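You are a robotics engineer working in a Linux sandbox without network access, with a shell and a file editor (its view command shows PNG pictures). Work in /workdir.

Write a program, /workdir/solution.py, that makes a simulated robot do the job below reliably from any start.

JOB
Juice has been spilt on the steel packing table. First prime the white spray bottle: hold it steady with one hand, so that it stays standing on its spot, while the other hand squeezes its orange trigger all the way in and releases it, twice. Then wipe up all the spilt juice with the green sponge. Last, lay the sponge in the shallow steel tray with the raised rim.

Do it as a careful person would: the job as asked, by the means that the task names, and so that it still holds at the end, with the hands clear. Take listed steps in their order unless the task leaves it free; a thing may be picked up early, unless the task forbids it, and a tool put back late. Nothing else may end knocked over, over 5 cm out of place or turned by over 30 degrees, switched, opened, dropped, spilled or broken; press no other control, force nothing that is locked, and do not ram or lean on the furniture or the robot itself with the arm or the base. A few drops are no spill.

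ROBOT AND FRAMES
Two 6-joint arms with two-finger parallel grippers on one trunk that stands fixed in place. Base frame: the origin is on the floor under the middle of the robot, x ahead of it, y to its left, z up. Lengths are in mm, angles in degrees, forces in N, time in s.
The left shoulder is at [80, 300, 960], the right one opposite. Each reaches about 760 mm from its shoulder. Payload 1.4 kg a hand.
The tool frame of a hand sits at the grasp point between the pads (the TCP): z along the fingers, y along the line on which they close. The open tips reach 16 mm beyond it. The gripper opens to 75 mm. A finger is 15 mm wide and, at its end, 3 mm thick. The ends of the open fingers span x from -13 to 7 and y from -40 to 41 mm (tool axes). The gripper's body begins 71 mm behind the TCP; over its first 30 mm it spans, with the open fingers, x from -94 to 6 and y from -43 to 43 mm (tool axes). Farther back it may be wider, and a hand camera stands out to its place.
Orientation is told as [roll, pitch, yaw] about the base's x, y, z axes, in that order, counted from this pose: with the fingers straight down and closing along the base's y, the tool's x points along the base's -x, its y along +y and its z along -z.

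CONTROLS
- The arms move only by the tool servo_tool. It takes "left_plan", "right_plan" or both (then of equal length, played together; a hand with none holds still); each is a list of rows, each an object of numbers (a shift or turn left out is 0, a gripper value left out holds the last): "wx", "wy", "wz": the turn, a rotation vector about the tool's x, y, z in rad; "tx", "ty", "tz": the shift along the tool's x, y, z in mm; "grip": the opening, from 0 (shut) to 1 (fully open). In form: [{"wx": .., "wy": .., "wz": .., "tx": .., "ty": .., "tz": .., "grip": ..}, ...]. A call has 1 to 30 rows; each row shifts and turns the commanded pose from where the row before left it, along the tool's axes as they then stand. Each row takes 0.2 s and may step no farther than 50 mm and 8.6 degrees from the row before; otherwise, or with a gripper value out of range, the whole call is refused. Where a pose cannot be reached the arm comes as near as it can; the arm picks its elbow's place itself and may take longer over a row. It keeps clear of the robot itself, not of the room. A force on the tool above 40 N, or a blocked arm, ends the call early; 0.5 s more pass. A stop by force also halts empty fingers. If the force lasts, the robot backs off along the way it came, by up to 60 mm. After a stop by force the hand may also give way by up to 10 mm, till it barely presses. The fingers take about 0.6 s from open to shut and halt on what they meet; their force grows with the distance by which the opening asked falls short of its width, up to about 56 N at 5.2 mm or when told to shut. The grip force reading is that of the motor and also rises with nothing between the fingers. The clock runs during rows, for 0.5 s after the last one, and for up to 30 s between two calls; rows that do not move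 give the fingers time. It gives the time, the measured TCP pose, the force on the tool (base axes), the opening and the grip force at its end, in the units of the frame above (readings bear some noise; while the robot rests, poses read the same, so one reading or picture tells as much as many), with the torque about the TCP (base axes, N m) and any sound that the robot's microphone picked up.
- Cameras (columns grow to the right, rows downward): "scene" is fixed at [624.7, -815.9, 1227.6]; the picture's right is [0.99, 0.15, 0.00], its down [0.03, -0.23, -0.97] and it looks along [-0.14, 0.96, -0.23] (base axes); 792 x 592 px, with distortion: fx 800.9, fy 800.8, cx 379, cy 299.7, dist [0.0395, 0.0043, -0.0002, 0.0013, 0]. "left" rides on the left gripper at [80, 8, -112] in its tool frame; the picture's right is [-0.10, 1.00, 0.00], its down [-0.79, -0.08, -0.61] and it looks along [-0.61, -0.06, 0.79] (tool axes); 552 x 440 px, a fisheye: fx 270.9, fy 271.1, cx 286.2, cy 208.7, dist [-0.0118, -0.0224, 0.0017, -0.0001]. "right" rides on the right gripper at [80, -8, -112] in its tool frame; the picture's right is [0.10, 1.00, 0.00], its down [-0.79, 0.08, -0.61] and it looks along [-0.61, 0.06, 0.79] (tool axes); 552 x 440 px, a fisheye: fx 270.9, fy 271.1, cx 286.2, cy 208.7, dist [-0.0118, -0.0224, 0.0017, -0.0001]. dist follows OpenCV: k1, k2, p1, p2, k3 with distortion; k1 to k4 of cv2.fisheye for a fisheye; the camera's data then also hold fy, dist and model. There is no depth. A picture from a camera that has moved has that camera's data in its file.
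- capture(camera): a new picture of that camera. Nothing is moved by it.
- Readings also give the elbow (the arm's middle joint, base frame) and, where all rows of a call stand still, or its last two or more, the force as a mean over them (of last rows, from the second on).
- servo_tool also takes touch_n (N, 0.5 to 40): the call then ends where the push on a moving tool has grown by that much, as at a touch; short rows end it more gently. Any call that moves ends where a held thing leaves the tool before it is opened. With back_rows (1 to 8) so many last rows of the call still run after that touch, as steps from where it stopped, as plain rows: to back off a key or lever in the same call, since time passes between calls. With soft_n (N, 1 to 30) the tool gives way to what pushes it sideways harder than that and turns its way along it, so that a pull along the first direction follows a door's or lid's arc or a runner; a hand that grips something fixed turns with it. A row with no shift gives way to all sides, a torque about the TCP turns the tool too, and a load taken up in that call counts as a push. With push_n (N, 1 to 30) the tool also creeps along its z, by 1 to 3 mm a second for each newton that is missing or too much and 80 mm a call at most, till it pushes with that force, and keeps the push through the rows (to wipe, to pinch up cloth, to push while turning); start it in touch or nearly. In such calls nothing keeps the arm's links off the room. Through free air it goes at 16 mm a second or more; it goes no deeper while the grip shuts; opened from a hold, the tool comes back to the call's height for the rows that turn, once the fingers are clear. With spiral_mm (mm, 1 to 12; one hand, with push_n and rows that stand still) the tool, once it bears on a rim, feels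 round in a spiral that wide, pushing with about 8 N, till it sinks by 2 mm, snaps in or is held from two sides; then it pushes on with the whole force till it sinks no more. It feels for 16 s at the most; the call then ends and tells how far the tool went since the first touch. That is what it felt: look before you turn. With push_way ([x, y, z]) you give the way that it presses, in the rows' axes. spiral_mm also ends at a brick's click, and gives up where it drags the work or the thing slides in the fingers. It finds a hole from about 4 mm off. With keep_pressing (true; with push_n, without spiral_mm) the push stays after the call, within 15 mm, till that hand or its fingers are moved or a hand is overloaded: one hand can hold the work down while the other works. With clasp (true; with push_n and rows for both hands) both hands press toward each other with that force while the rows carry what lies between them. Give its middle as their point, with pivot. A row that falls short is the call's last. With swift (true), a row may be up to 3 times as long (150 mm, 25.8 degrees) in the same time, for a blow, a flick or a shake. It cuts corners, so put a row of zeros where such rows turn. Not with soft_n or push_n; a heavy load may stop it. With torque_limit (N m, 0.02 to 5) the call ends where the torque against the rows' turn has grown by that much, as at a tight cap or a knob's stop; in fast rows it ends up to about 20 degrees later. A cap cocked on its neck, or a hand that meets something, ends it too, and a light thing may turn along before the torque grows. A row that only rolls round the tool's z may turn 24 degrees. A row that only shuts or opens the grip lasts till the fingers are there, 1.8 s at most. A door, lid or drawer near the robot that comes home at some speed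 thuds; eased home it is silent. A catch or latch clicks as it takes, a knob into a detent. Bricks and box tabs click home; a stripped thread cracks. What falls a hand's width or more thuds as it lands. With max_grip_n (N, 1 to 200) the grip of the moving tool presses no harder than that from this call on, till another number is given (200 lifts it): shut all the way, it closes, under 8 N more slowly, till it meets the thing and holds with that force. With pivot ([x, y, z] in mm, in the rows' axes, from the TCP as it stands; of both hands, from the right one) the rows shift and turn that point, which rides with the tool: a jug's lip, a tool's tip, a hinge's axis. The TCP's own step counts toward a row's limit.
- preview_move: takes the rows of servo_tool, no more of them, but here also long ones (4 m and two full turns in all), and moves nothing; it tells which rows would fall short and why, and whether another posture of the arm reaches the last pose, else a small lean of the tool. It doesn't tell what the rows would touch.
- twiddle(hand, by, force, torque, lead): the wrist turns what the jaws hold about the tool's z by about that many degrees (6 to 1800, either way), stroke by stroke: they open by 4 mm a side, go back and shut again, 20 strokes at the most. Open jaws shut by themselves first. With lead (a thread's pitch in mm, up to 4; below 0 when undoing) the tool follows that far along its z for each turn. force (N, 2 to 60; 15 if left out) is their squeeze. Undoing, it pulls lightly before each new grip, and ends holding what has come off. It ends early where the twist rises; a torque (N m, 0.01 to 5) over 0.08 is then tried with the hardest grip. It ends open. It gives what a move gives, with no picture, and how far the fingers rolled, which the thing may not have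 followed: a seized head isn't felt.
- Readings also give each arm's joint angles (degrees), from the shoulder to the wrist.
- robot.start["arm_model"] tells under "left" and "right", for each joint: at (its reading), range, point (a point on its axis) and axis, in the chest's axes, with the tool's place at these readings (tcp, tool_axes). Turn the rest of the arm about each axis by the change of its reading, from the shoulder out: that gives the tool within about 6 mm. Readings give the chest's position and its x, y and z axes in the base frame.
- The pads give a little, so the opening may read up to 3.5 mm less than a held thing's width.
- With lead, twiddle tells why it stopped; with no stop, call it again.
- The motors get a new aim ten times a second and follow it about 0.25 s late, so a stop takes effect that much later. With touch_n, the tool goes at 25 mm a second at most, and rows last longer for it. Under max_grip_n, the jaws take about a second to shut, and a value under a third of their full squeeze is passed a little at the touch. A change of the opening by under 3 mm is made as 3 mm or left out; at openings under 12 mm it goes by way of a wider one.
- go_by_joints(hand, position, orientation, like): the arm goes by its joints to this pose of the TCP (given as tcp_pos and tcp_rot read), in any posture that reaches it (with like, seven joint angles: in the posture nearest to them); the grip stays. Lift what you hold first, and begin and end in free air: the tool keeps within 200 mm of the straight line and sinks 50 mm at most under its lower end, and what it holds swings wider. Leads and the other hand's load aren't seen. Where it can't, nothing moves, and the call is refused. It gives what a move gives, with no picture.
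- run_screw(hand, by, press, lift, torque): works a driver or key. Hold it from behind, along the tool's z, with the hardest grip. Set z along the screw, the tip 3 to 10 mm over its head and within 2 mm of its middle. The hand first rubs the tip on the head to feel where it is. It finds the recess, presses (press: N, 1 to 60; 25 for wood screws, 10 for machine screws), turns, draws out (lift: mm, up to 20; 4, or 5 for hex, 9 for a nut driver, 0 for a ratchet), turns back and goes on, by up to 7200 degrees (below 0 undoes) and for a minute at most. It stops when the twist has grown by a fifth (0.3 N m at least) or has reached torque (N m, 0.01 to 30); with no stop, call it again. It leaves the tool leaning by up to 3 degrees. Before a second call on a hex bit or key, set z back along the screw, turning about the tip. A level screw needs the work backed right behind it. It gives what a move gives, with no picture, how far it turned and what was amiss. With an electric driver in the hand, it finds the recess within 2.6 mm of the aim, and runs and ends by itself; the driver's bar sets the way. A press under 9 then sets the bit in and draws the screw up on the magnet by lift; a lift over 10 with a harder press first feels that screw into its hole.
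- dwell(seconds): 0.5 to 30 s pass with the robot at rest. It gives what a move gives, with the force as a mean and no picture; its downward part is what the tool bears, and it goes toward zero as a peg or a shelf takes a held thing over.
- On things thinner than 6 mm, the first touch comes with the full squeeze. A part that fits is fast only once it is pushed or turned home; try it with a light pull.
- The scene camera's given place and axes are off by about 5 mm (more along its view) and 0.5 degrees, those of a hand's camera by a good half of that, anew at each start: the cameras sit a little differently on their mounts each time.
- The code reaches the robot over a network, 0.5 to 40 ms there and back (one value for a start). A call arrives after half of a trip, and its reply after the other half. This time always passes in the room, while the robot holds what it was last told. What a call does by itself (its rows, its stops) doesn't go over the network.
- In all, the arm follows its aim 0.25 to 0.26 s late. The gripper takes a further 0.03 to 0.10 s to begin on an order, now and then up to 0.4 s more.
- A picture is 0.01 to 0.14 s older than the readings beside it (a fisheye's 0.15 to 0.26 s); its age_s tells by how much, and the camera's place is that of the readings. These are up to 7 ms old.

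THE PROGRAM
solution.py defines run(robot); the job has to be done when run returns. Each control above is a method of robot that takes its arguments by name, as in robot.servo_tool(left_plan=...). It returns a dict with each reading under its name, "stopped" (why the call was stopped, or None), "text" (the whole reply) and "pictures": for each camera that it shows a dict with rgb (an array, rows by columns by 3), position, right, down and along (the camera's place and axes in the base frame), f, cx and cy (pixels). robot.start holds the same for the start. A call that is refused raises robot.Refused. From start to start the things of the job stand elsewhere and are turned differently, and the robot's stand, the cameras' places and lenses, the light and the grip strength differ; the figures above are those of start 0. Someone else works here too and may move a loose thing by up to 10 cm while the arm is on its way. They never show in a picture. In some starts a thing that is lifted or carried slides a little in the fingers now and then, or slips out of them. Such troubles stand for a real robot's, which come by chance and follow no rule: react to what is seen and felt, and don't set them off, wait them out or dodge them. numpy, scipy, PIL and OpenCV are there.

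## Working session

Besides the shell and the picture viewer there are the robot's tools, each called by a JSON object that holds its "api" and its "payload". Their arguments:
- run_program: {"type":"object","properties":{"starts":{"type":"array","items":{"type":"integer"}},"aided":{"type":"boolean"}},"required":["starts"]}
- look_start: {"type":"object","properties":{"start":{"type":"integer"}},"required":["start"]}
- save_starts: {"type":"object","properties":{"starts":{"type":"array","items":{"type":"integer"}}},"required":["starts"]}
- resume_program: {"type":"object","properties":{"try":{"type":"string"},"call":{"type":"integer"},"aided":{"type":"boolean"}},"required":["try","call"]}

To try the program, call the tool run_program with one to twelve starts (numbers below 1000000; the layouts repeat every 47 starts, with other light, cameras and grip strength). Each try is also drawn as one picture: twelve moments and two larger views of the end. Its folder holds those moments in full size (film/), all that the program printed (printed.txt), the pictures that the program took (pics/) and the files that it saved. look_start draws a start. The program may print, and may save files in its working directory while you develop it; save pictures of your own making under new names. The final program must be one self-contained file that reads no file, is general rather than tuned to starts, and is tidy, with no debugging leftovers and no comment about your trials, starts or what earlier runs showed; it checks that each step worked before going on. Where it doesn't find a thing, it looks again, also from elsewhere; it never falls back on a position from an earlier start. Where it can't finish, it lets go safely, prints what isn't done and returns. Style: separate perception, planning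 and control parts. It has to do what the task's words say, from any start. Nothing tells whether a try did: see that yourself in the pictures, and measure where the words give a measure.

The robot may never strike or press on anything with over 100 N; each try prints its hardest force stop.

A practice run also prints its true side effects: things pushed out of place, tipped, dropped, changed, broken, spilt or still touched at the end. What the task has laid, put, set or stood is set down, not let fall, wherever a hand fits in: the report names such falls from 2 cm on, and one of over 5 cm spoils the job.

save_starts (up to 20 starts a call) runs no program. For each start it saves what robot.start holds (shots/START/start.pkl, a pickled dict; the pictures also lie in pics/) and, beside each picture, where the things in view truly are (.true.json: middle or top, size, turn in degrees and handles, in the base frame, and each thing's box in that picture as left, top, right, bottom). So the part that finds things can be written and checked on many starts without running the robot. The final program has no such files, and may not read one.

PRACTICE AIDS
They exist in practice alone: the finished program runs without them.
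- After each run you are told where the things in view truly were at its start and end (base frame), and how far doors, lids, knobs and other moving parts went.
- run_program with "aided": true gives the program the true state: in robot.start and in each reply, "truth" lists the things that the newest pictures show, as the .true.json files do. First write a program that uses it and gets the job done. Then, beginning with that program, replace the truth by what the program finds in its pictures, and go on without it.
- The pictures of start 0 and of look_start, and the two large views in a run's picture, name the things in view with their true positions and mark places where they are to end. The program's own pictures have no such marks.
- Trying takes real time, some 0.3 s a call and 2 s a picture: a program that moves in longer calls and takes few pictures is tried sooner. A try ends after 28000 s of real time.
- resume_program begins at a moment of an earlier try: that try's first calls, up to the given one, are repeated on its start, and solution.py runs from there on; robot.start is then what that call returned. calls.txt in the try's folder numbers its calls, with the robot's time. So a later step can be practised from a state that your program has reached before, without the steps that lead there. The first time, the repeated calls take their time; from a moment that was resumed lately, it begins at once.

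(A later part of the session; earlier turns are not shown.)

```bash
cd /workdir && cat src/c_vision.py src/d_find.py
```

```text
# =============================================================================
# PERCEPTION
# =============================================================================

class View:
    """One picture of a hand's fisheye camera, the camera's pose and what the robot hides in it."""

    def __init__(self, picture):
        self.rgb = np.ascontiguousarray(np.asarray(picture["rgb"])[..., :3])
        self.size = np.array(self.rgb.shape[1::-1])
        self.focal = np.array([picture["f"], picture["fy"]], float)
        self.centre = np.array([picture["cx"], picture["cy"]], float)
        self.lens = np.asarray(picture["dist"], float)[:4]
        axes = np.column_stack([picture["right"], picture["down"], picture["along"]])
        self.frame = pose(Rotation.from_matrix(axes).as_matrix(), picture["position"])
        rows, columns = np.indices(self.rgb.shape[:2])
        self.hidden = (np.hypot(columns - self.centre[0], rows - self.centre[1]) > 1.03 * self.focal[0]).astype(np.uint8)
        self.colours = colour_maps(self.rgb)

    @property
    def eye(self):
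        return self.frame[:3, 3]

    def project(self, points):
        local = (np.asarray(points, float) - self.eye) @ self.frame[:3, :3]
        radius = np.hypot(local[..., 0], local[..., 1]) + 1e-9
        angle = np.minimum(np.arctan2(radius, local[..., 2]), 1.6)
        bent = angle * np.polyval(np.r_[self.lens[::-1], 1.0], angle * angle)
        return local[..., :2] * (bent / radius)[..., None] * self.focal + self.centre

    def rays(self, pixels):
        flat = ((np.asarray(pixels, float) - self.centre) / self.focal).reshape(-1, 1, 2)
        flat = cv2.fisheye.undistortPoints(flat, np.eye(3), self.lens)
        return unit(np.column_stack([flat[:, 0], np.ones(len(flat))])) @ self.frame[:3, :3].T

    def on_level(self, pixels, z):
        """Where the pixels' rays meet the level plane at z; far away for rays that do not descend."""
        rays = self.rays(pixels)
        return self.eye + rays * ((z - self.eye[2]) / np.minimum(rays[:, 2], -1e-4))[:, None]

    def shows(self, pixels):
        return sample(self.hidden, pixels, cv2.INTER_NEAREST, outside=1) == 0

    def hide(self, centres, radii):
        """Marks the balls' images as hidden."""
        offsets = centres - self.eye
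        distance = np.linalg.norm(offsets, axis=1)
        ahead = (offsets @ self.frame[:3, 2] > 0.3 * distance) & (distance > radii + 40)
        if not ahead.any():
            return
        first = unit(np.cross(offsets[ahead], self.frame[:3, 0]))
        second = unit(np.cross(offsets[ahead], first))
        ring = oval(0, 1, 1, count=12)
        rims = ring[:, 0, None] * first[:, None] + ring[:, 1, None] * second[:, None]
        for rim in self.project(centres[ahead, None] + radii[ahead, None, None] * rims):
            cv2.fillPoly(self.hidden, [rim.round().astype(np.int32)], 1)


def sample(image, pixels, how=cv2.INTER_LINEAR, outside=None):
    """The image's values at pixels (..., 2)."""
    pixels = np.asarray(pixels, np.float32)
    if pixels.size == 0:
        return np.zeros(pixels.shape[:-1] + image.shape[2:], image.dtype)
    grid = np.ascontiguousarray(pixels.reshape((-1,) + pixels.shape[-2:]))
    border = cv2.BORDER_REPLICATE if outside is None else cv2.BORDER_CONSTANT
    values = cv2.remap(image, grid, None, how, borderMode=border, borderValue=outside or 0)
    return values.reshape(pixels.shape[:-1] + image.shape[2:])


def colour_maps(rgb):
    """How much each pixel has of each named colour, with the camera's cast taken out."""
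    image = cv2.GaussianBlur(rgb.astype(np.float32), (0, 0), 0.7)
    top, bottom = image.max(2), image.min(2)
    grey = (top > 50) & (top < 240) & (top - bottom < 0.3 * top)
    if grey.sum() > 500:
        shares = image[grey] / image[grey].mean(1, keepdims=True)
        image /= np.median(shares, axis=0)
    red, green, blue = np.moveaxis(image, -1, 0)
    light = image.mean(2)
    return {"orange": (2 * red - 1.5 * green - 0.5 * blue) / (red + 60),
            "green": (2 * green - 1.4 * red - 0.6 * blue) / (green + 30) - np.maximum(blue - green, 0) / 15,
            "blue": (blue - red) / (blue + 30) - np.maximum(green - blue, 0) / 40,
            "white": np.log(blue + 40),
            "dark": -0.6 * np.log(image.max(2) + 40),
            "light": np.log(light + 20),
            "any": np.log(image + 40)}


# ----- the room's straight edges tell how a camera is truly turned -----

def straight_edges(view):
    """Straight edges in a picture, as the rays through their two ends."""
    focal, half = 0.9 * view.focal[0], (0.75 * view.size).astype(int)
    x, y = np.meshgrid(np.arange(-half[0], half[0]), np.arange(-half[1], half[1]))
    pixels = view.project(apply(view.frame, np.dstack([x, y, np.full(x.shape, focal)])))
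    grey = cv2.createCLAHE(2.0, (4, 4)).apply(cv2.cvtColor(view.rgb, cv2.COLOR_RGB2GRAY))
    found = cv2.createLineSegmentDetector().detect(sample(grey, pixels))[0]
    if found is None:
        return np.zeros((0, 2, 3))
    ends = found.reshape(-1, 2, 2) - half
    ends = unit(np.dstack([ends, np.full(ends.shape[:2], focal)])) @ view.frame[:3, :3].T
    along = ends[:, :1] + np.linspace(0.05, 0.95, 7)[:, None] * (ends[:, 1:] - ends[:, :1])
    seen = view.shows(view.project(view.eye + along)).mean(1) > 0.7
    return ends[seen & (np.linalg.norm(ends[:, 0] - ends[:, 1], axis=1) * view.focal[0] > 12)]


def square_up(view, doubt):
    """The turn (a rotation vector) that lines the picture's edges up with the room's axes, and its
    information matrix. doubt is how far off the camera may be about each axis, in degrees."""
    ends = straight_edges(view)
    if len(ends) < 8:
        return np.zeros(3), np.zeros((3, 3))
    length = np.linalg.norm(ends[:, 0] - ends[:, 1], axis=1) * view.focal[0]
    normal, middle = unit(np.cross(ends[:, 0], ends[:, 1])), unit(ends.sum(1))
    noise = np.hypot(0.003, 0.45 / length)[:, None]
    prior = np.diag(1 / np.radians(np.broadcast_to(doubt, 3)) ** 2)

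    def misfit(axes):
        lever = np.sqrt(np.maximum(1 - (middle @ axes) ** 2, 0.05))
        return normal @ axes / lever, lever

    steps = [np.radians(np.linspace(-2, 2, 15) * d) for d in np.broadcast_to(doubt, 3)]
    tries = np.stack(np.meshgrid(*steps), -1).reshape(-1, 3)
    error = np.abs(misfit(turn(-tries))[0]).min(-1)
    support = np.exp(-0.5 * error ** 2 / (noise[:, 0] ** 2 + 0.012 ** 2)) @ np.sqrt(length / 30)
    vector = tries[np.argmax(support - 0.5 * (tries @ prior * tries).sum(1))]
    information = np.zeros((3, 3))
    for slack in (0.012, 0.008, 0.005, 0.003, 0.0, 0.0, 0.0):
        axes = turn(-vector)
        error, lever = misfit(axes)
        weight = np.exp(-0.5 * error ** 2 / (4 * noise ** 2 + slack ** 2)) / noise ** 2
        weight *= np.abs(error) <= np.abs(error).min(1, keepdims=True)
        slope = np.cross(normal[:, None], axes.T[None]) / lever[..., None]
        information = np.einsum("ea,eai,eaj->ij", weight, slope, slope)
        pull = np.einsum("ea,eai->i", weight * error, slope) + prior @ vector
        vector = vector - np.linalg.solve(information + prior, pull)
    return vector, information


# ----- fitting a shape's outline to the pictures -----

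def outline(parts, eye, spacing, screens=()):
    """Points on the visible outlines of the parts as seen from eye, the outward direction at each
    and the index of its part. Screens are further parts that may hide them."""
    points, outward, owner = [], [], []
    for index, part in enumerate(parts):
        sight = unit(part.corners.mean(0) - eye)
        first = unit(np.cross(sight, (0.1, 0.2, 1.0)))
        rays = part.corners - eye
        flat = rays @ np.column_stack([first, np.cross(sight, first)]) / np.maximum(rays @ sight, 1.0)[:, None]
        ring = part.corners[cv2.convexHull(flat.astype(np.float32) * 1000, returnPoints=False)[:, 0]]
        edges = np.roll(ring, -1, 0) - ring
        normals = np.cross(edges, unit(ring - eye))
        ends = np.r_[0, np.cumsum(np.linalg.norm(normals, axis=1))]
        marks = np.arange(spacing / 2, ends[-1], spacing)
        edge = np.searchsorted(ends, marks) - 1
        points.append(ring[edge] + edges[edge] * ((marks - ends[edge]) / np.diff(ends)[edge])[:, None])
        side = np.sign(((points[-1] - part.corners.mean(0)) * normals[edge]).sum(1))
        outward.append(unit(normals[edge]) * side[:, None])
        owner.append(np.full(len(marks), index))
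    points, outward, owner = np.vstack(points), np.vstack(outward), np.concatenate(owner)
    colours = np.array([part.colour for part in parts])[owner]
    keep = np.ones(len(points), bool)
    for index, part in enumerate(parts):
        covered = part.entry(eye, points - outward - eye) < 0.995
        merged = np.isfinite(part.entry(eye, points + 1.5 * outward - eye)) & (
            (colours == part.colour) | (colours == "white"))
        keep &= (owner == index) | ~(covered | merged)
    for screen, frame in screens:
        origin = apply(frame, eye)
        keep &= screen.entry(origin, apply(frame, points) - origin) > 1
    return points[keep], outward[keep], owner[keep]


def contrast(view, colours, inner, outer):
    """How clearly the picture changes from pixels inner to pixels outer (outline points, n, 2). A loss of
    the outline's own colour counts in full, any other change in part."""
    own = np.zeros(inner.shape[:2], np.float32)
    for colour in np.unique(colours):
        which = colours == colour
        own[which] = sample(view.colours[colour], inner[which]) - sample(view.colours[colour], outer[which])
    change = np.abs(sample(view.colours["any"], inner) - sample(view.colours["any"], outer)).max(-1)
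    return np.maximum(own, np.minimum(ANY * change, CAP))


ANY, CAP = 0.4, 0.12


def nearest_edges(view, pixels, normals, colours, reach):
    """For each outline point, how far along its normal its colour ends, and how sharply."""
    steps = np.arange(-reach, reach + 0.01, 0.5)
    lines = pixels[:, None] + steps[:, None] * normals[:, None]
    drop = contrast(view, colours, lines - normals[:, None], lines + normals[:, None]) * view.shows(lines)
    peak = (drop[:, 1:-1] >= drop[:, :-2]) & (drop[:, 1:-1] > drop[:, 2:])
    merit = np.where(peak, np.minimum(drop[:, 1:-1], 0.3) * np.exp(-0.8 * (steps[1:-1] / reach) ** 2), 0)
    row, best = np.arange(len(drop)), merit.argmax(1) + 1
    before, at, after = drop[row, best - 1], drop[row, best], drop[row, best + 1]
    offset = steps[best] + np.clip(0.25 * (before - after) / np.minimum(before - 2 * at + after, -1e-6), -0.5, 0.5)
    return offset, np.where(merit.max(1) > 0, at, 0)


class Sighting:
    """A shape fitted to a picture: its pose, that pose's covariance, and for each of its parts how
    many outline points the picture shows and how many of them lie on an edge."""

    def __init__(self, frame, covariance, shown, matched):
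        self.frame, self.covariance, self.shown, self.matched = frame, covariance, shown, matched

    def share(self, parts=slice(None), least=20):
        return self.matched[parts].sum() / max(self.shown[parts].sum(), least)


def doubt_about(view, frame, thing=(20, 20, 0, 0, 0, 15), camera=(5, 0.3)):
    """The covariance of a thing's pose as seen from a camera, if the thing may be off so far along and
    about the base's axes, and the camera so far in place and turn (mm, degrees)."""
    lever = np.eye(6)
    lever[:3, 3:] = np.cross(np.eye(3), frame[:3, 3] - view.eye).T
    camera = np.repeat([camera[0], math.radians(camera[1])], 3)
    return lever * camera ** 2 @ lever.T + np.diag(np.r_[thing[:3], np.radians(thing[3:])] ** 2)


def fit(view, parts, guess, doubt, reaches=(8, 6, 4, 3, 2, 2), screens=()):
    """Lays a shape's outline on the edges of a picture, from a guess with the covariance doubt.
    Screens are pairs of a part and its pose that may hide the shape."""
    colours = np.array([part.colour for part in parts])
    names = np.unique(colours)
    prior = np.eye(6 + len(names)) / 0.4 ** 2
    prior[:6, :6] = np.linalg.inv(doubt)
    state = np.zeros(len(prior))
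    for reach in reaches:
        frame = nudged(guess, state[:6])
        eye = apply(inverse(frame), view.eye)
        spacing = np.clip(2.5 * np.linalg.norm(eye - parts[-1].corners[0]) / view.focal[0], 1.5, 5.0)
        points, outward, owner = outline(parts, eye, spacing, [(s, inverse(f) @ frame) for s, f in screens])
        points, outward = apply(frame, points), outward @ frame[:3, :3].T
        seen = view.shows(view.project(points))
        points, outward, owner = points[seen], outward[seen], owner[seen]
        pixels = view.project(points)
        tangent = unit(view.project(points + 0.1 * np.cross(outward, unit(points - view.eye))) - pixels)
        normals = unit(view.project(points + 0.1 * outward) - pixels)
        normals = unit(normals - tangent * (normals * tangent).sum(1, keepdims=True))
        offset, sharpness = nearest_edges(view, pixels, normals, colours[owner], reach)
        rate = np.column_stack([((view.project(points + 0.1 * axis) - pixels) * normals).sum(1) * 10
                                for axis in np.eye(3)])
        swell = (colours[owner][:, None] == names).astype(float)
        slope = np.hstack([rate, np.cross(points - frame[:3, 3], rate), swell])
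        error, weight = offset - swell @ state[6:], np.clip((sharpness - 0.02) / 0.06, 0, 1)
        step = np.zeros(len(state))
        for scale in (reach, 0.5 * reach, 0.3 * reach, 0.3 * reach):
            trust = 0.5 * weight / (1 + ((error - slope @ step) / max(scale, 0.8)) ** 2) ** 2
            information = slope.T * trust @ slope + prior
            step = np.linalg.solve(information, slope.T @ (trust * error) - prior @ state)
        state += step
    close = np.abs(error - slope @ step) < np.maximum(0.8 * np.linalg.norm(rate, axis=1), 1.0)
    matched = np.bincount(owner, weight * close, len(parts))
    return Sighting(nudged(guess, state[:6]), np.linalg.inv(information)[:6, :6],
                    np.bincount(owner, minlength=len(parts)), matched)


def camera_mount(picture, tool):
    """The camera's pose on its hand, from the look of the open fingers, and how well they fit."""
    view = View(picture)
    view.frame = inverse(tool) @ view.frame
    view.hidden[round(view.centre[1] + 0.17 * view.focal[1]):] = 1
    doubt = doubt_about(view, pose(), np.zeros(6), (2.5, 0.3))
    fingers = fit(view, OPEN_FINGERS, pose(), doubt, (16, 12, 8, 6, 4, 3, 2))
    return inverse(fingers.frame) @ view.frame, fingers.share()


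# ----- finding the things anywhere on the table -----

def table_grid(step, height=0.0):
    """Points (rows along y, columns along x) that cover the part of the table within reach."""
    x, y = np.meshgrid(np.arange(*WORK_X, step), np.arange(*WORK_Y, step))
    return np.dstack([x, y, np.full(x.shape, TABLE_Z + height)])


def colour_at(view, colour, points):
    """How much of a colour the picture has at points in space; nan where it does not show them."""
< truncated lines 281-327 >
...oubt = doubt_about(view, start, (4, 4, 0, 0, 0, 5), (4, 0.25))
    first = np.clip(4 * view.focal[0] / np.linalg.norm(sight), 4, 9)
    return fit(view, parts, start, doubt, np.geomspace(first, 2, 7).round(), screens)


def bottle_rating(sighting):
    return math.sqrt(sighting.share(WHITE_PARTS, 70) * sighting.share(ORANGE_PARTS, 18))


def search_bottle(view, screens):
    """Looks for the bearings of an orange collar on a white neck, then along them for the whole outline."""
    angles = np.radians(bearing(view.frame[:3, 2]) + np.arange(-70, 70, 0.25))
    sights = np.column_stack([np.cos(angles), np.sin(angles), 0 * angles])
    ranges = np.geomspace(110, 800, 70)
    foot = np.r_[view.eye[:2], TABLE_Z]
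    grid, across = foot + ranges[:, None, None] * sights, np.cross(sights, UP)

    def orange(side, height):
        return np.nan_to_num(np.clip(colour_at(view, "orange", grid + side * across + height * UP), 0, 0.7))

    collar = np.max([orange(-7, height) + orange(7, height) for height in (211, 220, 229)], 0) / 2
    beside = np.minimum(orange(-26, 216), orange(26, 216))
    below = np.mean([orange(0, height) for height in (190, 160, 125)], 0)
    rough = []
    for index, in peaks(ndimage.gaussian_filter(collar - 0.5 * beside - below, 2.0).max(0), 12, 0.08, 5):
        shifts = lattice(ranges - 350, (-5, 0, 5), (-4, 4)) @ np.array([sights[index], across[index], UP])
        rough += rough_poses(view, BOTTLE, foot + 350 * sights[index], range(0, 360, 20), shifts)
    return refined(view, BOTTLE, rough, 10, screens)


def search_by_colour(parts, height, yaws, span, view, screens):
    """Looks for a shape round the largest patches of its colour at that height above the table."""
    grid = table_grid(5.0, height)
    patch = ndimage.gaussian_filter((colour_at(view, parts[0].colour, grid) > 0.2).astype(float), 6.0)
    steps = np.arange(-span, span + 1, 6)
    rough = [entry for cell in peaks(patch, 16, 0.2, 2)
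             for entry in rough_poses(view, parts, grid[cell] - height * UP, yaws, lattice(steps, steps, (0,)))]
    return refined(view, parts, rough, 3, screens)


Shape = namedtuple("Shape", "parts search rating")
SHAPES = {
    "bottle": Shape(BOTTLE, search_bottle, bottle_rating),
    "sponge": Shape(SPONGE, partial(search_by_colour, SPONGE, 20, range(0, 180, 15), 12),
                    lambda sighting: sighting.share(least=50) ** 2),
    "sealer": Shape(SEALER, partial(search_by_colour, SEALER, 40, range(0, 360, 90), 150),
                    lambda sighting: 1.1 * sighting.share(least=120)),
}


def rim_support(view, frame):
    """How well the picture's edges run along all sides and corners of the rim of a tray at frame."""
    outward = TRAY_RIM_OUTWARD @ frame[:3, :3].T
    points = apply(frame, TRAY_RIM) + np.linspace(-7, 7, 8)[:, None, None, None] * outward
    across, along = (colour_at(view, "light", points + 1.5 * way) - colour_at(view, "light", points - 1.5 * way)
                     for way in (outward, np.cross(outward, UP)))
    agreement = np.nan_to_num((across ** 2 - along ** 2) / (across ** 2 + along ** 2 + 0.01 ** 2), nan=0.05)
    return np.sqrt(np.maximum(agreement.mean((0, 2)), 0)).mean() ** 2


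def search_tray(view):
    """The support of the likeliest pose of the tray, and that pose."""
    step = 2.0
    grid = table_grid(step, TRAY_SIZE[2])
    along_y, along_x = np.nan_to_num(np.gradient(colour_at(view, "light", grid)))
    grain = (along_x + 1j * along_y) ** 2
    grain /= np.abs(grain) + 0.007 ** 2
    frames = []
    for yaw in range(0, 180, 3):
        spin = np.exp(1j * math.radians(yaw))
        points, outward = (field.reshape(-1, 3) @ (spin, 1j * spin, 0) for field in (TRAY_RIM, TRAY_RIM_OUTWARD))
        pattern = np.zeros((141, 141), complex)
        for out in (-6, -4, 0, 4, 6):
            cells = (points + out * outward) / step + (70.5 + 70.5j)
            np.add.at(pattern, (cells.imag.astype(int), cells.real.astype(int)), outward ** 2 / 5 / len(points))
        match = sum(cv2.filter2D(np.float32(half(grain)), -1, np.float32(half(pattern))) for half in (np.real, np.imag))
        frames += [upright(*grid[cell][:2], TABLE_Z, yaw) for cell in peaks(match, 5, 0.1, 3)]
    return max(((rim_support(view, frame), frame) for frame in frames), key=lambda entry: entry[0], default=(0, None))


def search_spill(view):
    """The points of the largest orange patch that has bare steel all round it."""
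    grid = table_grid(2.0)
    orange, light = colour_at(view, "orange", grid), colour_at(view, "light", grid)
    patches = ndimage.label(orange > 0.28)[0]
    sizes = np.bincount(patches.ravel())[1:]
    for label in np.argsort(-sizes)[:(sizes > 100).sum()] + 1:
        patch = patches == label
        away = ndimage.distance_transform_edt(~patch)
        ring = (away > 3) & (away < 8)
        steel = (np.abs(orange[ring]) < 0.22) & (np.abs(light[ring] - np.median(light[patch]) + 0.25) < 0.45)
        if steel.mean() > 0.85 and 0.33 < np.median(orange[patch]) < 0.7:
            return grid[patch]
    return np.zeros((0, 3))


def juice_near(view, spill, screens):
    """The points on or near the spill where the picture shows juice, and which of the spill's it shows."""
    grid = table_grid(2.0)
    covered = view.hidden.copy()
    for part, frame in screens:
        cv2.fillConvexPoly(covered, cv2.convexHull(view.project(apply(frame, part.corners)).astype(np.int32)), 1)
    covered = cv2.dilate(covered, np.ones((7, 7), np.uint8))
    shown, shown_spill = (sample(covered, view.project(points), cv2.INTER_NEAREST, 1) == 0 for points in (grid, spill))
    pixels = view.project(grid)
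    rises = []
    for colour, zero in (("orange", -0.5), ("light", 3.8)):
        level = sample(view.colours[colour], pixels)
        rises.append(level - zero - cv2.medianBlur(np.uint8(np.clip((level - zero) * 150, 0, 255)), 21) / 150)
    wet = shown & ((sample(view.colours["orange"], pixels) > 0.33) | (rises[0] > 0.07) & (rises[1] > -0.02))
    points = grid[ndimage.binary_opening(wet, np.ones((2, 2)))]
    return points[cdist(points, spill[::3]).min(1) < 14], shown_spill


# ----- keeping track of the arms and the things -----

class Estimate:
    """A Kalman filter over what the motors' readings miss (joint offsets, and a slip of the hand that
    changes with posture) and over the places of the things (x, y, yaw)."""

    OFFSETS = {"left": slice(0, 6), "right": slice(6, 12)}
    SLIP = {"left": slice(12, 18), "right": slice(18, 24)}
    PLACE = {"bottle": slice(24, 27), "sponge": slice(27, 30), "sealer": slice(30, 33), "tray": slice(33, 36)}
    SLIP_SPREAD = np.repeat([3.5, math.radians(0.4)], 3)

    def __init__(self):
        self.state, self.covariance = np.zeros(36), np.eye(36)
        self.known, self.last_look = set(), {}
        for hand in HANDS:
            rest = solve(hand, pose(FINGERS_DOWN, (310, SIDE[hand] * TURRET_Y, 900)))[0]
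            drift = slope(lambda offsets: forward(hand, rest + offsets)[0][:3, 3], np.zeros(6))
            information = np.diag(np.radians([1.5, 8, 2, 8, 6, 3]) ** -2.0) + drift.T @ drift / 4.0 ** 2
            self.state[self.OFFSETS[hand]] = np.radians([0, 0.5, 0.5, 0, 0, 0])
            self.covariance[self.OFFSETS[hand], self.OFFSETS[hand]] = np.linalg.inv(information)
            self.covariance[self.SLIP[hand], self.SLIP[hand]] = np.diag(self.SLIP_SPREAD ** 2)

    def offsets(self, hand):
        return self.state[self.OFFSETS[hand]]

    def tool(self, hand, joints, state=None):
        """The true pose of a hand whose motors read joints."""
        state = self.state if state is None else state
        return nudged(forward(hand, joints + state[self.OFFSETS[hand]])[0], state[self.SLIP[hand]])

    def reading(self, hand, tool):
        """The joints that the motors read when the hand truly is at tool."""
        return solve(hand, nudged(tool, -self.state[self.SLIP[hand]]))[0] - self.offsets(hand)

    def place(self, name, state=None):
        x, y, yaw = (self.state if state is None else state)[self.PLACE[name]]
        return upright(x, y, TABLE_Z, yaw)

    def put(self, name, frame, spread=(50.0, 50.0, 30.0)):
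        """Forgets where a thing was, and takes it to be near frame."""
        own = self.PLACE[name]
        self.state[own] = *frame[:2, 3], bearing(frame[:3, 0])
        self.covariance[own, :] = self.covariance[:, own] = 0
        self.covariance[own, own] = np.diag(np.square(spread))
        self.known.add(name)

    def move(self, name, frame, spread):
        """Takes a thing to have been moved to frame, give or take spread (mm and degrees)."""
        own = self.PLACE[name]
        self.state[own] = *frame[:2, 3], bearing(frame[:3, 0])
        self.covariance[own, own] += spread ** 2 * np.eye(3)

    def update(self, misfit, noise, gate=math.inf):
        """Takes in that misfit(state) is zero, unless that is more than gate deviations from what is known."""
        value, rate = misfit(self.state), slope(misfit, self.state)
        weight = np.linalg.inv(rate @ self.covariance @ rate.T + noise)
        if value @ weight @ value > gate ** 2:
            return False
        gain = self.covariance @ rate.T @ weight
        self.state -= gain @ value
        self.covariance -= gain @ rate @ self.covariance
        self.covariance = (self.covariance + self.covariance.T) / 2
        return True

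    def orient(self, hand, joints, view):
        """Takes in the straight edges of a new picture."""
        slip = self.SLIP[hand]
        kept = math.exp(-np.linalg.norm(joints - self.last_look.get(hand, joints)))
        self.state[slip] *= kept
        self.covariance[slip, :] *= kept
        self.covariance[:, slip] *= kept
        self.covariance[slip, slip] += np.diag((1.02 - kept ** 2) * self.SLIP_SPREAD ** 2)
        self.last_look[hand] = joints
        rate = slope(lambda state: difference(view.camera(state), view.frame)[3:], self.state)
        doubt = np.degrees(np.sqrt(np.diag(rate @ self.covariance @ rate.T)))
        vector, information = square_up(view, np.clip(1.5 * doubt, 0.7, 4.0))
        noise = np.linalg.inv(information + np.eye(3)) + math.radians(0.15) ** 2 * np.eye(3)
        self.update(lambda state: difference(view.camera(state), view.frame)[3:] - vector, noise, 6.0)
        view.frame = view.camera()

    def observe(self, name, view, sighting):
        """Takes in a sighting of a thing; tells whether the thing stood where it was thought to."""
        seen = inverse(view.frame) @ sighting.frame
        if name == "sponge" and gap(self.place(name), sighting.frame)[1] > 90:
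            seen = seen @ upright(0, 0, 0, 180)
        sight = np.r_[0.01 * (sighting.frame[:3, 3] - view.eye), 0, 0, 0]
        noise = 4 * sighting.covariance + np.outer(sight, sight) + np.diag([0.3, 0.3, 0.3, 0.003, 0.003, 0.01]) ** 2

        def misfit(state):
            return difference(self.place(name, state), view.camera(state) @ seen)

        stayed = name in self.known and self.update(misfit, noise, 5.0)
        if not stayed:
            self.put(name, view.frame @ seen)
            self.update(misfit, noise)
        view.frame = view.camera()
        return stayed


class Eyes:
    """Takes pictures with the hands' cameras and feeds what they show to the estimate."""

    FAIR, GOOD = 0.3, 0.58

    def __init__(self, arms):
        self.arms, self.estimate = arms, arms.estimate
        self.mounts = {hand: [] for hand in HANDS}
        self.spill = np.zeros((0, 3))

    def look(self, hand):
        arms, joints = self.arms, self.arms.joints(hand)
        picture = arms.robot.capture(camera=hand)["pictures"][hand]
        if len(self.mounts[hand]) < 3 and arms.opening(hand) > FULL_OPENING - 1:
            self.mounts[hand].append(camera_mount(picture, arms.read_pose(hand)))
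        view = View(picture)
        given = (inverse(arms.read_pose(hand)) @ view.frame, 0.4)
        mount = max(self.mounts[hand] + [given], key=lambda entry: entry[1])[0]
        view.camera = lambda state=None: self.estimate.tool(hand, joints, state) @ mount
        view.frame = view.camera()
        for arm in HANDS:
            centres, radii = arms.balls(arm)
            view.hide(centres, radii + (3 if arm == hand else 8))
        self.estimate.orient(hand, joints, view)
        return view

    def screens(self, name):
        return [(part, self.estimate.place(other)) for other in SHAPES
                if other != name and other in self.estimate.known for part in SHAPES[other].parts]

    def track(self, name, view):
        """Looks for a thing where it is thought to be; tells whether it is there."""
        shape, guess = SHAPES[name], self.estimate.place(name)
        sighting = fit_near(view, shape.parts, guess, self.screens(name))
        LOG("track", name, round(sighting.share(least=50), 2), sighting.shown.sum(), difference(sighting.frame, guess) * [1, 1, 1, 57, 57, 57])
        return sighting.share(least=50) > self.FAIR and self.estimate.observe(name, view, sighting)

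    def find(self, name, views):
        """Looks for a thing anywhere in the pictures; tells whether it was found."""
        for view in views:
            view.frame = view.camera()
        return {"tray": self.find_tray, "spill": self.find_spill}.get(name, partial(self.find_shape, name))(views)

    def find_tray(self, views):
        support, frame = max(map(search_tray, views), key=lambda entry: entry[0])
        LOG("tray", support, frame[:2, 3], bearing(frame[:3, 0]))
        if support > 0.42:
            self.estimate.put("tray", frame)
        return support > 0.42

    def find_spill(self, views):
        for points in sorted(map(search_spill, views), key=len, reverse=True):
            if len(points) and all(np.mean(colour_at(view, "orange", points) < 0.2) < 0.4 for view in views):
                self.spill = points
                LOG("spill", len(points), points.min(0), points.max(0))
                return True
        return False

    def find_shape(self, name, views):
        shape, screens = SHAPES[name], self.screens(name)
        choices = []
        for view in views:
            for found in sorted(shape.search(view, screens), key=shape.rating)[-4:]:
                sightings = [found if other is view else
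                             fit(other, shape.parts, found.frame,
                                 9 * found.covariance + doubt_about(other, found.frame, (2, 2, 0, 0, 0, 3)), screens=screens)
                             for other in views]
                choices.append(sorted(zip(map(shape.rating, sightings), views, sightings), key=lambda entry: -entry[0]))
        best = max(choices, key=lambda choice: sum(entry[0] for entry in choice), default=[])
        good = [entry for entry in best if entry[0] > self.GOOD]
        LOG("find", name, [round(entry[0], 2) for entry in best])
        for _, view, sighting in good:
            self.estimate.observe(name, view, sighting)
        return bool(good)
```

```bash
cd /workdir && sed -n 1,75p src/d_find.py
```

```text
# ----- finding the things anywhere on the table -----

def table_grid(step, height=0.0):
    """Points (rows along y, columns along x) that cover the part of the table within reach."""
    x, y = np.meshgrid(np.arange(*WORK_X, step), np.arange(*WORK_Y, step))
    return np.dstack([x, y, np.full(x.shape, TABLE_Z + height)])


def colour_at(view, colour, points):
    """How much of a colour the picture has at points in space; nan where it does not show them."""
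    pixels = view.project(points)
    return np.where(view.shows(pixels), sample(view.colours[colour], pixels), np.nan)


def peaks(score, apart, least, count):
    """Row and column of the highest local maxima of a map."""
    found = np.argwhere((score == ndimage.maximum_filter(score, 2 * apart + 1)) & (score > least))
    return [tuple(cell) for cell in found[np.argsort(-score[tuple(found.T)])[:count]]]


def rough_poses(view, parts, spot, yaws, shifts):
    """For each yaw, the shift from spot at which the outline best divides the colours: (merit, pose)."""
    colours = np.array([part.colour for part in parts])
    margin = 2.5 * np.linalg.norm(spot + shifts - view.eye, axis=1)[:, None, None] / view.focal[0]
    result = []
    for yaw in yaws:
        frame = upright(*spot, yaw)
        points, outward, owner = outline(parts, apply(inverse(frame), view.eye), 6.0)
        merit = 0
        for colour in np.unique(colours[owner]):
            own = colours[owner] == colour
            inner, outer = (colour_at(view, colour, apply(frame, points[own] + side * outward[own]) + shifts[:, None])
                            for side in (-margin, margin))
            merit += np.nan_to_num(np.clip((inner - outer) / 0.2, -0.3, 1), nan=0.3).sum(1) / math.sqrt(own.sum())
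        result.append((merit.max(), shift(*shifts[merit.argmax()]) @ frame))
    return result


def refined(view, parts, rough, count, screens):
    """The fits that start from the best rough poses."""
    starts = [frame for _, frame in sorted(rough, key=lambda entry: -entry[0])[:count]]
    return [fit(view, parts, frame, doubt_about(view, frame), screens=screens) for frame in starts]


def fit_near(view, parts, guess, screens):
    """The fit of a shape that is within a centimetre or so of the guess."""
    colours = np.array([part.colour for part in parts])
    points, outward, owner = outline(parts, apply(inverse(guess), view.eye), 4.0)
    points, outward = apply(guess, points), outward @ guess[:3, :3].T
    sight = points.mean(0) - view.eye
    margin = max(1.3, 1.5 * np.linalg.norm(sight) / view.focal[0])
    across, steps = unit(np.cross(sight, UP)), np.arange(-14, 15, 2)
    shifts = lattice(steps, steps, np.arange(-12, 13, 4)) @ np.array([across, unit(np.cross(across, sight)), unit(sight)])
    inner, outer = (view.project((points + side * outward)[:, None] + shifts) for side in (-margin, margin))
    merit = np.where(view.shows(outer), np.minimum(contrast(view, colours[owner], inner, outer) / 0.2, 1), 0.4)
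    start = shift(*shifts[np.argmax(merit.mean(0) - (shifts ** 2).sum(1) / 60 ** 2)]) @ guess
    doubt = doubt_about(view, start, (4, 4, 0, 0, 0, 5), (4, 0.25))
    first = np.clip(4 * view.focal[0] / np.linalg.norm(sight), 4, 9)
    return fit(view, parts, start, doubt, np.geomspace(first, 2, 7).round(), screens)


def bottle_rating(sighting):
    return math.sqrt(sighting.share(WHITE_PARTS, 70) * sighting.share(ORANGE_PARTS, 18))


def search_bottle(view, screens):
    """Looks for the bearings of an orange collar on a white neck, then along them for the whole outline."""
    angles = np.radians(bearing(view.frame[:3, 2]) + np.arange(-70, 70, 0.25))
    sights = np.column_stack([np.cos(angles), np.sin(angles), 0 * angles])
    ranges = np.geomspace(110, 800, 70)
    foot = np.r_[view.eye[:2], TABLE_Z]
    grid, across = foot + ranges[:, None, None] * sights, np.cross(sights, UP)
```

```bash
cd /workdir && cat src/e_plan.py
```

```text
# =============================================================================
# PLANNING
# =============================================================================

PROHIBITIVE = 100.0
STANDOFF = 85.0
LEEWAYS = ((0, 0), (8, 28), (25, 50), (200, 90))
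LANE_WIDTH = 45.0
SPONGE_GRIP = 33.0
VIA_LOW, VIA_HIGH = np.radians([-40, -25, 30, -75, 15, -100]), np.radians([60, 90, 150, 78, 165, 100])


class Setback(Exception):
    """A step cannot go on as things stand."""


class Field:
    """The distance from some parts, tabulated."""

    MARGIN = 80.0

    def __init__(self, parts, step):
        corners = np.vstack([part.corners for part in parts])
        self.low, self.step = corners.min(0) - self.MARGIN, step
        inside = np.zeros(((corners.max(0) + self.MARGIN - self.low) / step).astype(int), bool)
        for part in parts:
            first, last = ((limit - self.low) // step for limit in (part.corners.min(0), part.corners.max(0)))
            cells = lattice(*map(np.arange, first, last + 2))
            for face in part.faces:
                cells = cells[(self.low + cells * step) @ face[:3] + face[3] < 0.4 * step]
            inside[tuple(cells.astype(int).T)] = True
        self.table = np.float32(ndimage.distance_transform_edt(~inside) * step)

    def __call__(self, frame, points):
        cells = (apply(inverse(frame), points) - self.low) / self.step
        near = ((cells > 0) & (cells < np.array(self.table.shape) - 1)).all(-1)
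        distance = np.full(near.shape, self.MARGIN)
        distance[near] = ndimage.map_coordinates(self.table, cells[near].T, order=1)
        return distance


@lru_cache(maxsize=None)
def field(name):
    return Field(*{"bottle": (BOTTLE, 2.0), "head": (BOTTLE[3:5], 2.0), "trigger": (TRIGGER, 2.0),
                   "sponge": (SPONGE, 3.0), "sealer": (SEALER + SEALER_LINK, 3.0), "tray": (TRAY, 4.0)}[name])


def shortfall(value, least, ample):
    """A cost that grows from 0 at an ample value to 3 at the least, and is prohibitive below that."""
    lack = np.maximum(ample - value, 0) / (ample - least)
    return np.where(lack <= 1, 3 * lack ** 2, PROHIBITIVE + 10 * lack)


def ball_gap(first, second):
    """The least distance between two sets of balls, each a pair of centres (..., n, 3) and radii."""
    (a, radii_a), (b, radii_b) = first, second
    a, b = (np.broadcast_to(c, np.broadcast_shapes(a.shape[:-2], b.shape[:-2], (1,)) + c.shape[-2:]) for c in (a, b))
    return np.array([(cdist(*pair) - radii_a[:, None] - radii_b).min() for pair in zip(a, b)])


def clear_of(name, balls, which=slice(None)):
    """How far some of the balls, given in a thing's frame, stay from it."""
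    return (field(name)(pose(), balls[0][..., which, :]) - balls[1][which]).min(-1)


Load = namedtuple("Load", "name hand grasp opening")


class Scene:
    """The things on the table, the spill and the arms' joint offsets, as the planners take them."""

    def __init__(self, places, offsets, spill):
        self.places, self.offsets, self.spill = places, offsets, spill

    def without(self, name):
        return Scene({key: frame for key, frame in self.places.items() if key != name}, self.offsets, self.spill)

    def reach(self, hand, tools):
        """Joints for the poses, and a cost of their nearness to the arm's limits."""
        joints, spare, room = solve(hand, tools, self.offsets[hand])
        return joints, shortfall(spare, 3, 20) + shortfall(room, 2, 12)

    def clearance(self, balls, above_table=slice(None)):
        """How far sets of balls stay from the things, and some of them from the table."""
        centres, radii = balls
        distance = np.full(centres.shape[:-1], Field.MARGIN)
        distance[..., above_table] = centres[..., above_table, 2] - TABLE_Z
        for name, frame in self.places.items():
            distance = np.minimum(distance, field(name)(frame, centres))
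        return (distance - radii).min(-1)

    def arm_cost(self, hand, tools, opening):
        joints, cost = self.reach(hand, tools)
        return cost + shortfall(self.clearance(arm_balls(hand, joints, opening), BEHIND_FINGERS), 8, 25)

    def thing_cost(self, name, frames):
        return shortfall(self.without(name).clearance((apply(frames, SKIN[name]), 0), slice(0)), 5, 18)

    def load_cost(self, load, frames):
        """The cost of holding a load at each of the frames."""
        return (self.without(load.name).arm_cost(load.hand, frames @ load.grasp, load.opening)
                + self.thing_cost(load.name, frames))

    def from_spill(self, frames):
        return cdist(frames[:, :2, 3], self.spill[::5, :2]).min(1, initial=math.inf)


def evolve(cost, population, random, generations=10):
    """The cheapest row of numbers from -1 to 1 that an evolution of the population finds, and its cost."""
    costs = cost(population)
    for spread in np.geomspace(0.25, 0.03, generations):
        best = np.argsort(costs)[:30]
        young = np.repeat(population[best], 8, 0)
        young = np.clip(young + random.normal(0, spread, young.shape) * (random.random(young.shape) < 0.5), -1, 1)
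        population, costs = np.vstack([population[best], young]), np.r_[costs[best], cost(young)]
    return population[costs.argmin()], costs.min()


# ----- the two grasps on the bottle, in its frame -----

Grasps = namedtuple("Grasps", "tool width cost")


def squeeze_grasps(u):
    """Pinches across trigger and collar, for numbers u (n, 5) from -1 to 1."""
    skew, dip, roll, height = 36 * u[:, 1], 5 + 30 * u[:, 2], 22 * u[:, 3], 199 + 5 * u[:, 4]
    axes = aim(np.where(u[:, 0] < 0, -90, 90) + skew, dip, roll)
    down, across, ahead = axes[:, :, 0], axes[:, :, 1] * np.sign(axes[:, :1, 1]), axes[:, :, 2]
    front = 47 * across[:, 0] + 7 * np.abs(across[:, 1]) + np.maximum(3 * across[:, 2], 12 * across[:, 2])
    back = -COLLAR_RADIUS + np.minimum(8 * across[:, 2], 16 * across[:, 2])
    position = (height[:, None] * UP + across * (front + back)[:, None] / 2 + down * 44 * down[:, :1]
                + ahead * (np.maximum(44 * ahead[:, :1], 0) - 8))
    cost = (skew / 20) ** 2 + (dip / 30) ** 2 + (roll / 14) ** 2 + ((height - 201) / 6) ** 2
    return Grasps(pose(axes, position), front - back, cost)


def hold_grasps(u):
    """Grasps on the body, shoulder or head, for numbers u (n, 4) from -1 to 1."""
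    azimuth, dip, on_head = 200 * u[:, 0], 15 + 45 * u[:, 1], u[:, 2] > 0.4
    height = np.where(on_head, 255.0, 40 + 100 * (u[:, 2] + 1))
    levels = np.arange(40, 185, 5)
    sections = np.array([bottle_section(z, 96) for z in levels] + [oval(0, 38, 12.4, 12, 96) + (7, 0, 0)])
    rim = sections[np.searchsorted(levels, height)] @ (1, 1j, 0) * np.exp(-1j * np.radians(azimuth))[:, None]
    nearest = rim.real.min(1)
    tips = nearest + 14 + (u[:, 3] + 1) / 2 * -nearest
    rows, slip, contacts = np.arange(len(u)), 0, []
    for side in (-1, 1):
        index = np.where(rim.real < tips[:, None] - 3, side * rim.imag, -np.inf).argmax(1)
        contacts.append((rim[rows, index], rim[rows, (index + 1) % 96] - rim[rows, index - 1]))
    (first, _), (second, _) = contacts
    skew = np.degrees(np.abs(np.angle((second - first) / 1j)))
    for contact, tangent in contacts:
        slant = np.degrees(np.abs(np.arcsin(np.cos(np.angle(tangent / (second - first))))))
        slip = np.maximum(slip, slant * (contact.real > tips - 8))
    skew = np.where(on_head, np.maximum(skew, 2 * np.abs(wrap(azimuth, 180))), skew)
    middle = (tips + 0.5j * (first + second).imag) * np.exp(1j * np.radians(azimuth))
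    cost = (shortfall(-skew, -16, 0) + shortfall(-slip, -22, -4) + 1.0 * on_head + (dip / 60) ** 2
            + shortfall(tips - nearest, 10, 30))
    return Grasps(pose(aim(azimuth, dip), stacked(middle.real, middle.imag, height - dip / 8)) @ shift(z=-FINGER_TIP),
                  (second - first).imag, cost)


def approach_cost(scene, hand, bottle, grasps, thorough):
    """The cost of bringing the open hand to grasps on a bottle that stands so."""
    if not thorough:
        return grasps.cost + scene.reach(hand, bottle @ grasps.tool)[1]
    arm = [scene.without("bottle").arm_cost(hand, bottle @ grasps.tool @ shift(z=-back), FULL_OPENING)
           for back in (0, 30, STANDOFF)]
    sweep = [hand_balls(grasps.tool @ shift(z=-back), FULL_OPENING) for back in (0, 10, 25)]
    return (grasps.cost + np.max(arm, 0) + shortfall(clear_of("bottle", sweep[0], BEHIND_FINGERS), 7, 16)
            + shortfall(np.min([clear_of("bottle", balls, FINGERS) for balls in sweep], 0), 3, 7))


def hold_cost(scene, hand, u, thorough=True):
    grasps = hold_grasps(u)
    cost = approach_cost(scene, hand, scene.places["bottle"], grasps, thorough)
    if thorough:
        cost += shortfall(clear_of("trigger", hand_balls(grasps.tool, grasps.width), FINGERS), 4, 8)
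    return cost


def squeeze_cost(scene, hand, bottle, u, thorough=True, holder_balls=None):
    grasps = squeeze_grasps(u)
    cost = approach_cost(scene, hand, bottle, grasps, thorough)
    if thorough:
        squeezed = hand_balls(shift(x=-TRIGGER_STROKE / 2) @ grasps.tool, grasps.width - TRIGGER_STROKE)
        cost += shortfall(clear_of("head", squeezed, FINGERS), 3, 7)
    if holder_balls is not None:
        postures = [solve(hand, bottle @ grasps.tool @ shift(z=-back))[0] for back in (0, 25, 60)]
        gaps = [ball_gap(holder_balls, arm_balls(hand, joints, FULL_OPENING)) for joints in postures]
        cost += 1.5 * shortfall(np.min(gaps, 0), 9, 25)
    return cost


def promising(cost, width, random):
    """Many rows of numbers from -1 to 1, drawn from among the cheaper ones."""
    numbers = random.uniform(-1, 1, (30000, width))
    for thorough, count in ((False, 1500), (True, 150)):
        numbers = numbers[np.argsort(cost(numbers, thorough) + random.uniform(0, 15, len(numbers)))[:count]]
    return numbers[(150 * random.random(1200) ** 2).astype(int)]


def one(grasps, numbers):
    return Grasps(*(values[0] for values in grasps(numbers[None])))


Priming = namedtuple("Priming", "cost holder hold squeeze stand")


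def plan_roles(scene, holder, leeway, random):
    """The best hold for one hand and squeeze for the other, with the bottle within leeway (mm, degrees)."""
    spot, squeezer = scene.places["bottle"], OTHER[holder]

    def stands(u):
        nearer = -leeway[0] * (u[:, :2] + 1) / 2
        return shift(nearer[:, 0], nearer[:, 1] * np.sign(spot[1, 3])) @ spot @ upright(0, 0, 0, leeway[1] * u[:, 2])

    def stand_cost(u, thorough=True, holder_balls=None):
        frames = stands(u[:, 5:])
        cost = squeeze_cost(scene, squeezer, frames, u[:, :5], thorough, holder_balls)
        cost += np.linalg.norm((frames - spot)[:, :3] * (40, 0, 0, 1), axis=(1, 2)) / (3 + leeway[0] / 20)
        if thorough and leeway[0]:
            cost += scene.thing_cost("bottle", frames) + shortfall(scene.from_spill(frames), 45, 75)
        return cost

    def whole_cost(u):
        holds = hold_grasps(u[:, :4])
        tools = stands(u[:, 9:]) @ holds.tool
        balls = arm_balls(holder, solve(holder, tools)[0], holds.width)
        cost = hold_cost(scene, holder, u[:, :4]) + stand_cost(u[:, 4:], True, balls)
        return cost + (scene.without("bottle").arm_cost(holder, tools, holds.width) if leeway[0] else 0)

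    guesses = np.hstack([promising(partial(hold_cost, scene, holder), 4, random), promising(stand_cost, 8, random)])
    best, cost = evolve(whole_cost, guesses, random)
    return Priming(cost, holder, one(hold_grasps, best[:4]), best[4:9], inverse(spot) @ stands(best[None, 9:])[0])


def plan_priming(scene, random):
    """How to prime the bottle where it stands or, only if the two hands cannot both get at it there,
    turned or brought nearer by as little as will do. The stand is given in the bottle's frame."""
    for leeway in LEEWAYS:
        plan = min((plan_roles(scene, holder, leeway, random) for holder in HANDS), key=lambda plan: plan.cost)
        if plan.cost < PROHIBITIVE:
            return plan
    raise Setback("no way was found for both hands to get at the bottle")


def revise_squeeze(scene, hand, numbers, holder_balls, random):
    """The planned squeeze, suited to where the bottle and the holding hand have turned out to be."""
    def cost(u):
        return (squeeze_cost(scene, hand, scene.places["bottle"], u, True, holder_balls)
                + 2 * np.abs(u - numbers).sum(1))

    best, least = evolve(cost, np.tile(numbers, (30, 1)), random, 6)
    if least >= PROHIBITIVE:
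        raise Setback("the second hand cannot get at the trigger")
    return one(squeeze_grasps, best)


def plan_hold(scene, goal, random):
    """A hand and a hold for taking the bottle to goal."""
    def cost(hand, u, thorough=True):
        holds = hold_grasps(u)
        return hold_cost(scene, hand, u, thorough) + approach_cost(scene, hand, goal, holds, thorough)

    choices = [(*evolve(partial(cost, hand), promising(partial(cost, hand), 4, random), random), hand) for hand in HANDS]
    best, least, hand = min(choices, key=lambda choice: choice[1])
    if least >= PROHIBITIVE:
        raise Setback("no hand can take the bottle back")
    return hand, one(hold_grasps, best)


# ----- the sponge -----

def put_cost(scene, load, frames):
    """The cost of lowering a load to each of the frames and letting go, or of taking it from there."""
    opened = load._replace(opening=FULL_OPENING)
    return np.max([scene.load_cost(opened, shift(z=height) @ frames) for height in (0, 35, 70)], 0)


def headings(hand, point):
    """Yaws of the sponge that a hand may manage at a point."""
    return bearing(point[:2] - (TURRET_X, SIDE[hand] * TURRET_Y)) + np.arange(-60, 61, 12)


def plan_strokes(wet, scene, load):
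    """Poses of the sponge that take it sideways over the wet points, lane by lane, and their cost."""
    choices = []
    for yaw, aside in lattice(headings(load.hand, wet.mean(0)), (-20, 0, 20)):
        frame = upright(*wet.mean(0), yaw)
        along, across, _ = apply(inverse(frame), wet).T
        borders = np.linspace(along.min() - 8, along.max() + 8, math.ceil((np.ptp(along) + 16) / LANE_WIDTH) + 1)
        stops = np.linspace(across.min() - 14, across.max() + 14, 11)
        path, costs, missed = [], [0], np.ones(len(wet), bool)
        for index, lane in enumerate((borders[1:] + borders[:-1]) / 2 + aside):
            frames = frame @ shift(lane, stops)
            cost = scene.load_cost(load, frames)
            runs = ndimage.label(cost < PROHIBITIVE)[0]
            if runs.any():
                run = runs == np.bincount(runs)[1:].argmax() + 1
                path += list(frames[run][::(-1) ** index])
                costs += list(cost[run])
                missed &= (np.abs(along - lane) > 32) | (np.abs(across[:, None] - stops[run]).min(1) > 15)
        choices.append((np.mean(costs) + abs(aside) / 10 + 40 * missed.mean() + PROHIBITIVE * missed.all(), path))
    return min(choices, key=lambda choice: choice[0])


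def plan_laying(scene, load):
    """The pose for the sponge in the tray, and its cost."""
    tray = scene.places["tray"]
    x, y, yaw = lattice(np.arange(-30, 31, 10), np.arange(-20, 21, 10), headings(load.hand, tray[:3, 3])).T
    frames = tray @ upright(x, y, TRAY_FLOOR, yaw - bearing(tray[:3, 0]))
    cost = put_cost(scene, load, frames) + (x ** 2 + y ** 2) / 15 ** 2
    return cost.min(), frames[cost.argmin()]


def sponge_grasp(end, dip, back):
    """A grasp across the sponge, with the fingertips well above the table."""
    axes = aim(0, dip)
    return upright(0, 0, 0, end) @ pose(axes, (-back, 0, 8 - (axes @ (5, 0, FINGER_TIP))[2]))


def plan_rest(scene, load, table):
    """A pose for the sponge on the table's known part (a hull), off the spill and handy for the tray."""
    middle = scene.spill.mean(0)
    x, y, yaw = lattice(*[middle[axis] + np.arange(-160, 161, 20) for axis in (0, 1)], headings(load.hand, middle)).T
    frames = upright(x, y, TABLE_Z, yaw)
    inside = -(stacked(x, y, 1) @ table.equations.T).max(1)
    cost = shortfall(inside, 20, 40) + shortfall(scene.from_spill(frames), 65, 80) + scene.from_spill(frames) / 30
    frames, cost = frames[cost < PROHIBITIVE], cost[cost < PROHIBITIVE]
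    cost += put_cost(scene, load, frames)
    frames, cost = frames[cost < PROHIBITIVE], cost[cost < PROHIBITIVE]
    onward = np.full(len(frames), 40.0)
    for next_load in (Load("sponge", hand, sponge_grasp(0, 45, 3), SPONGE_GRIP) for hand in HANDS):
        onward = np.minimum(onward, plan_laying(scene, next_load)[0] + put_cost(scene, next_load, frames))
    cost += onward
    if cost.min(initial=PROHIBITIVE) >= PROHIBITIVE:
        raise Setback("there is no room to put the sponge aside")
    return frames[cost.argmin()]


def plan_sponge_grasp(scene, use):
    """The hand and grasp that serve best for taking the sponge and for a use (a planner)."""
    choices = []
    for hand in HANDS:
        for end, dip, back in lattice((0, 180), (41, 45, 50, 57, 65), (3, 13, 23)):
            load = Load("sponge", hand, sponge_grasp(end, dip, back), SPONGE_GRIP)
            cost = put_cost(scene, load, scene.places["sponge"]) + (back / 12) ** 2 + ((dip - 60) / 15) ** 2
            if cost < PROHIBITIVE:
                choices.append((cost + use(scene, load)[0], load))
    cost, load = min(choices, key=lambda choice: choice[0], default=(PROHIBITIVE, None))
    if cost >= PROHIBITIVE:
        raise Setback("no hand can take the sponge to where it is needed")
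    return load


# ----- ways through free air -----

def find_way(scene, hand, start, goal, other_arm, random):
    """Tool poses that lead from the joints start to the joints goal, clear of all."""
    def margin(joints):
        balls = arm_balls(hand, joints, FULL_OPENING)
        return np.minimum(scene.clearance(balls), ball_gap(balls, other_arm))

    def leg(first, second):
        return np.linspace(first, second, 2 + int(np.abs(second - first).max() / math.radians(2.5)))[1:]

    def passable(joints):
        away = cdist(forward(hand, joints)[0][:, :3, 3], forward(hand, ends)[0][:, :3, 3])
        return (margin(joints) > np.minimum(28, (at_ends - 3 + 0.08 * away).min(1))).all()

    ends = np.array([start, goal])
    at_ends = margin(ends)
    for attempt in range(400 if at_ends[1] > 4 else 0):
        detour = random.normal(0, 1, (2, 6)) * math.radians(1.5 * math.sqrt(attempt))
        stops = np.linspace(start, goal, 4)[1:3] + detour * 0.5 + detour[::-1] * 0.5 * (attempt % 2)
        stops = [start, *np.clip(stops, np.minimum(VIA_LOW, ends.min(0)), np.maximum(VIA_HIGH, ends.max(0))), goal]
        joints = np.vstack([leg(*pair) for pair in zip(stops, stops[1:])])
        if passable(joints[::5]) and passable(joints):
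            return list(forward(hand, joints)[0])
    raise Setback(f"the {hand} hand has no clear way")


def find_carry(scene, load, start, goal, random):
    """Poses of a load that lead from start to goal at their height, with the load and the arm clear of all."""
    shares = np.linspace(0, 1, 21)
    line = np.array([between(start, goal, share) for share in shares])
    bulges = np.array([np.interp(shares, np.linspace(0, 1, 5), knots) for knots in np.eye(5)[1:4]]).T

    def paths(u):
        x, y, yaw = np.moveaxis(bulges @ u.reshape(-1, 3, 3) * (110, 110, 50), -1, 0)
        turns = upright(0, 0, 0, yaw.ravel()).reshape(*yaw.shape, 4, 4)
        return shift(x, y) @ line @ turns

    def cost(u):
        along = scene.load_cost(load, paths(u)[:, 1:-1])
        return along.max(1) + along.mean(1) + 3 * np.abs(u).sum(1)

    best = np.zeros(9)
    if cost(best[None])[0] > 2 * scene.load_cost(load, line[[0, -1]]).max() + 2:
        best = evolve(cost, random.normal(0, 0.3, (300, 9)).clip(-1, 1), random)[0]
    if cost(best[None])[0] >= PROHIBITIVE:
        raise Setback(f"there is no clear way for the {load.name}")
    return list(paths(best[None])[0])
```

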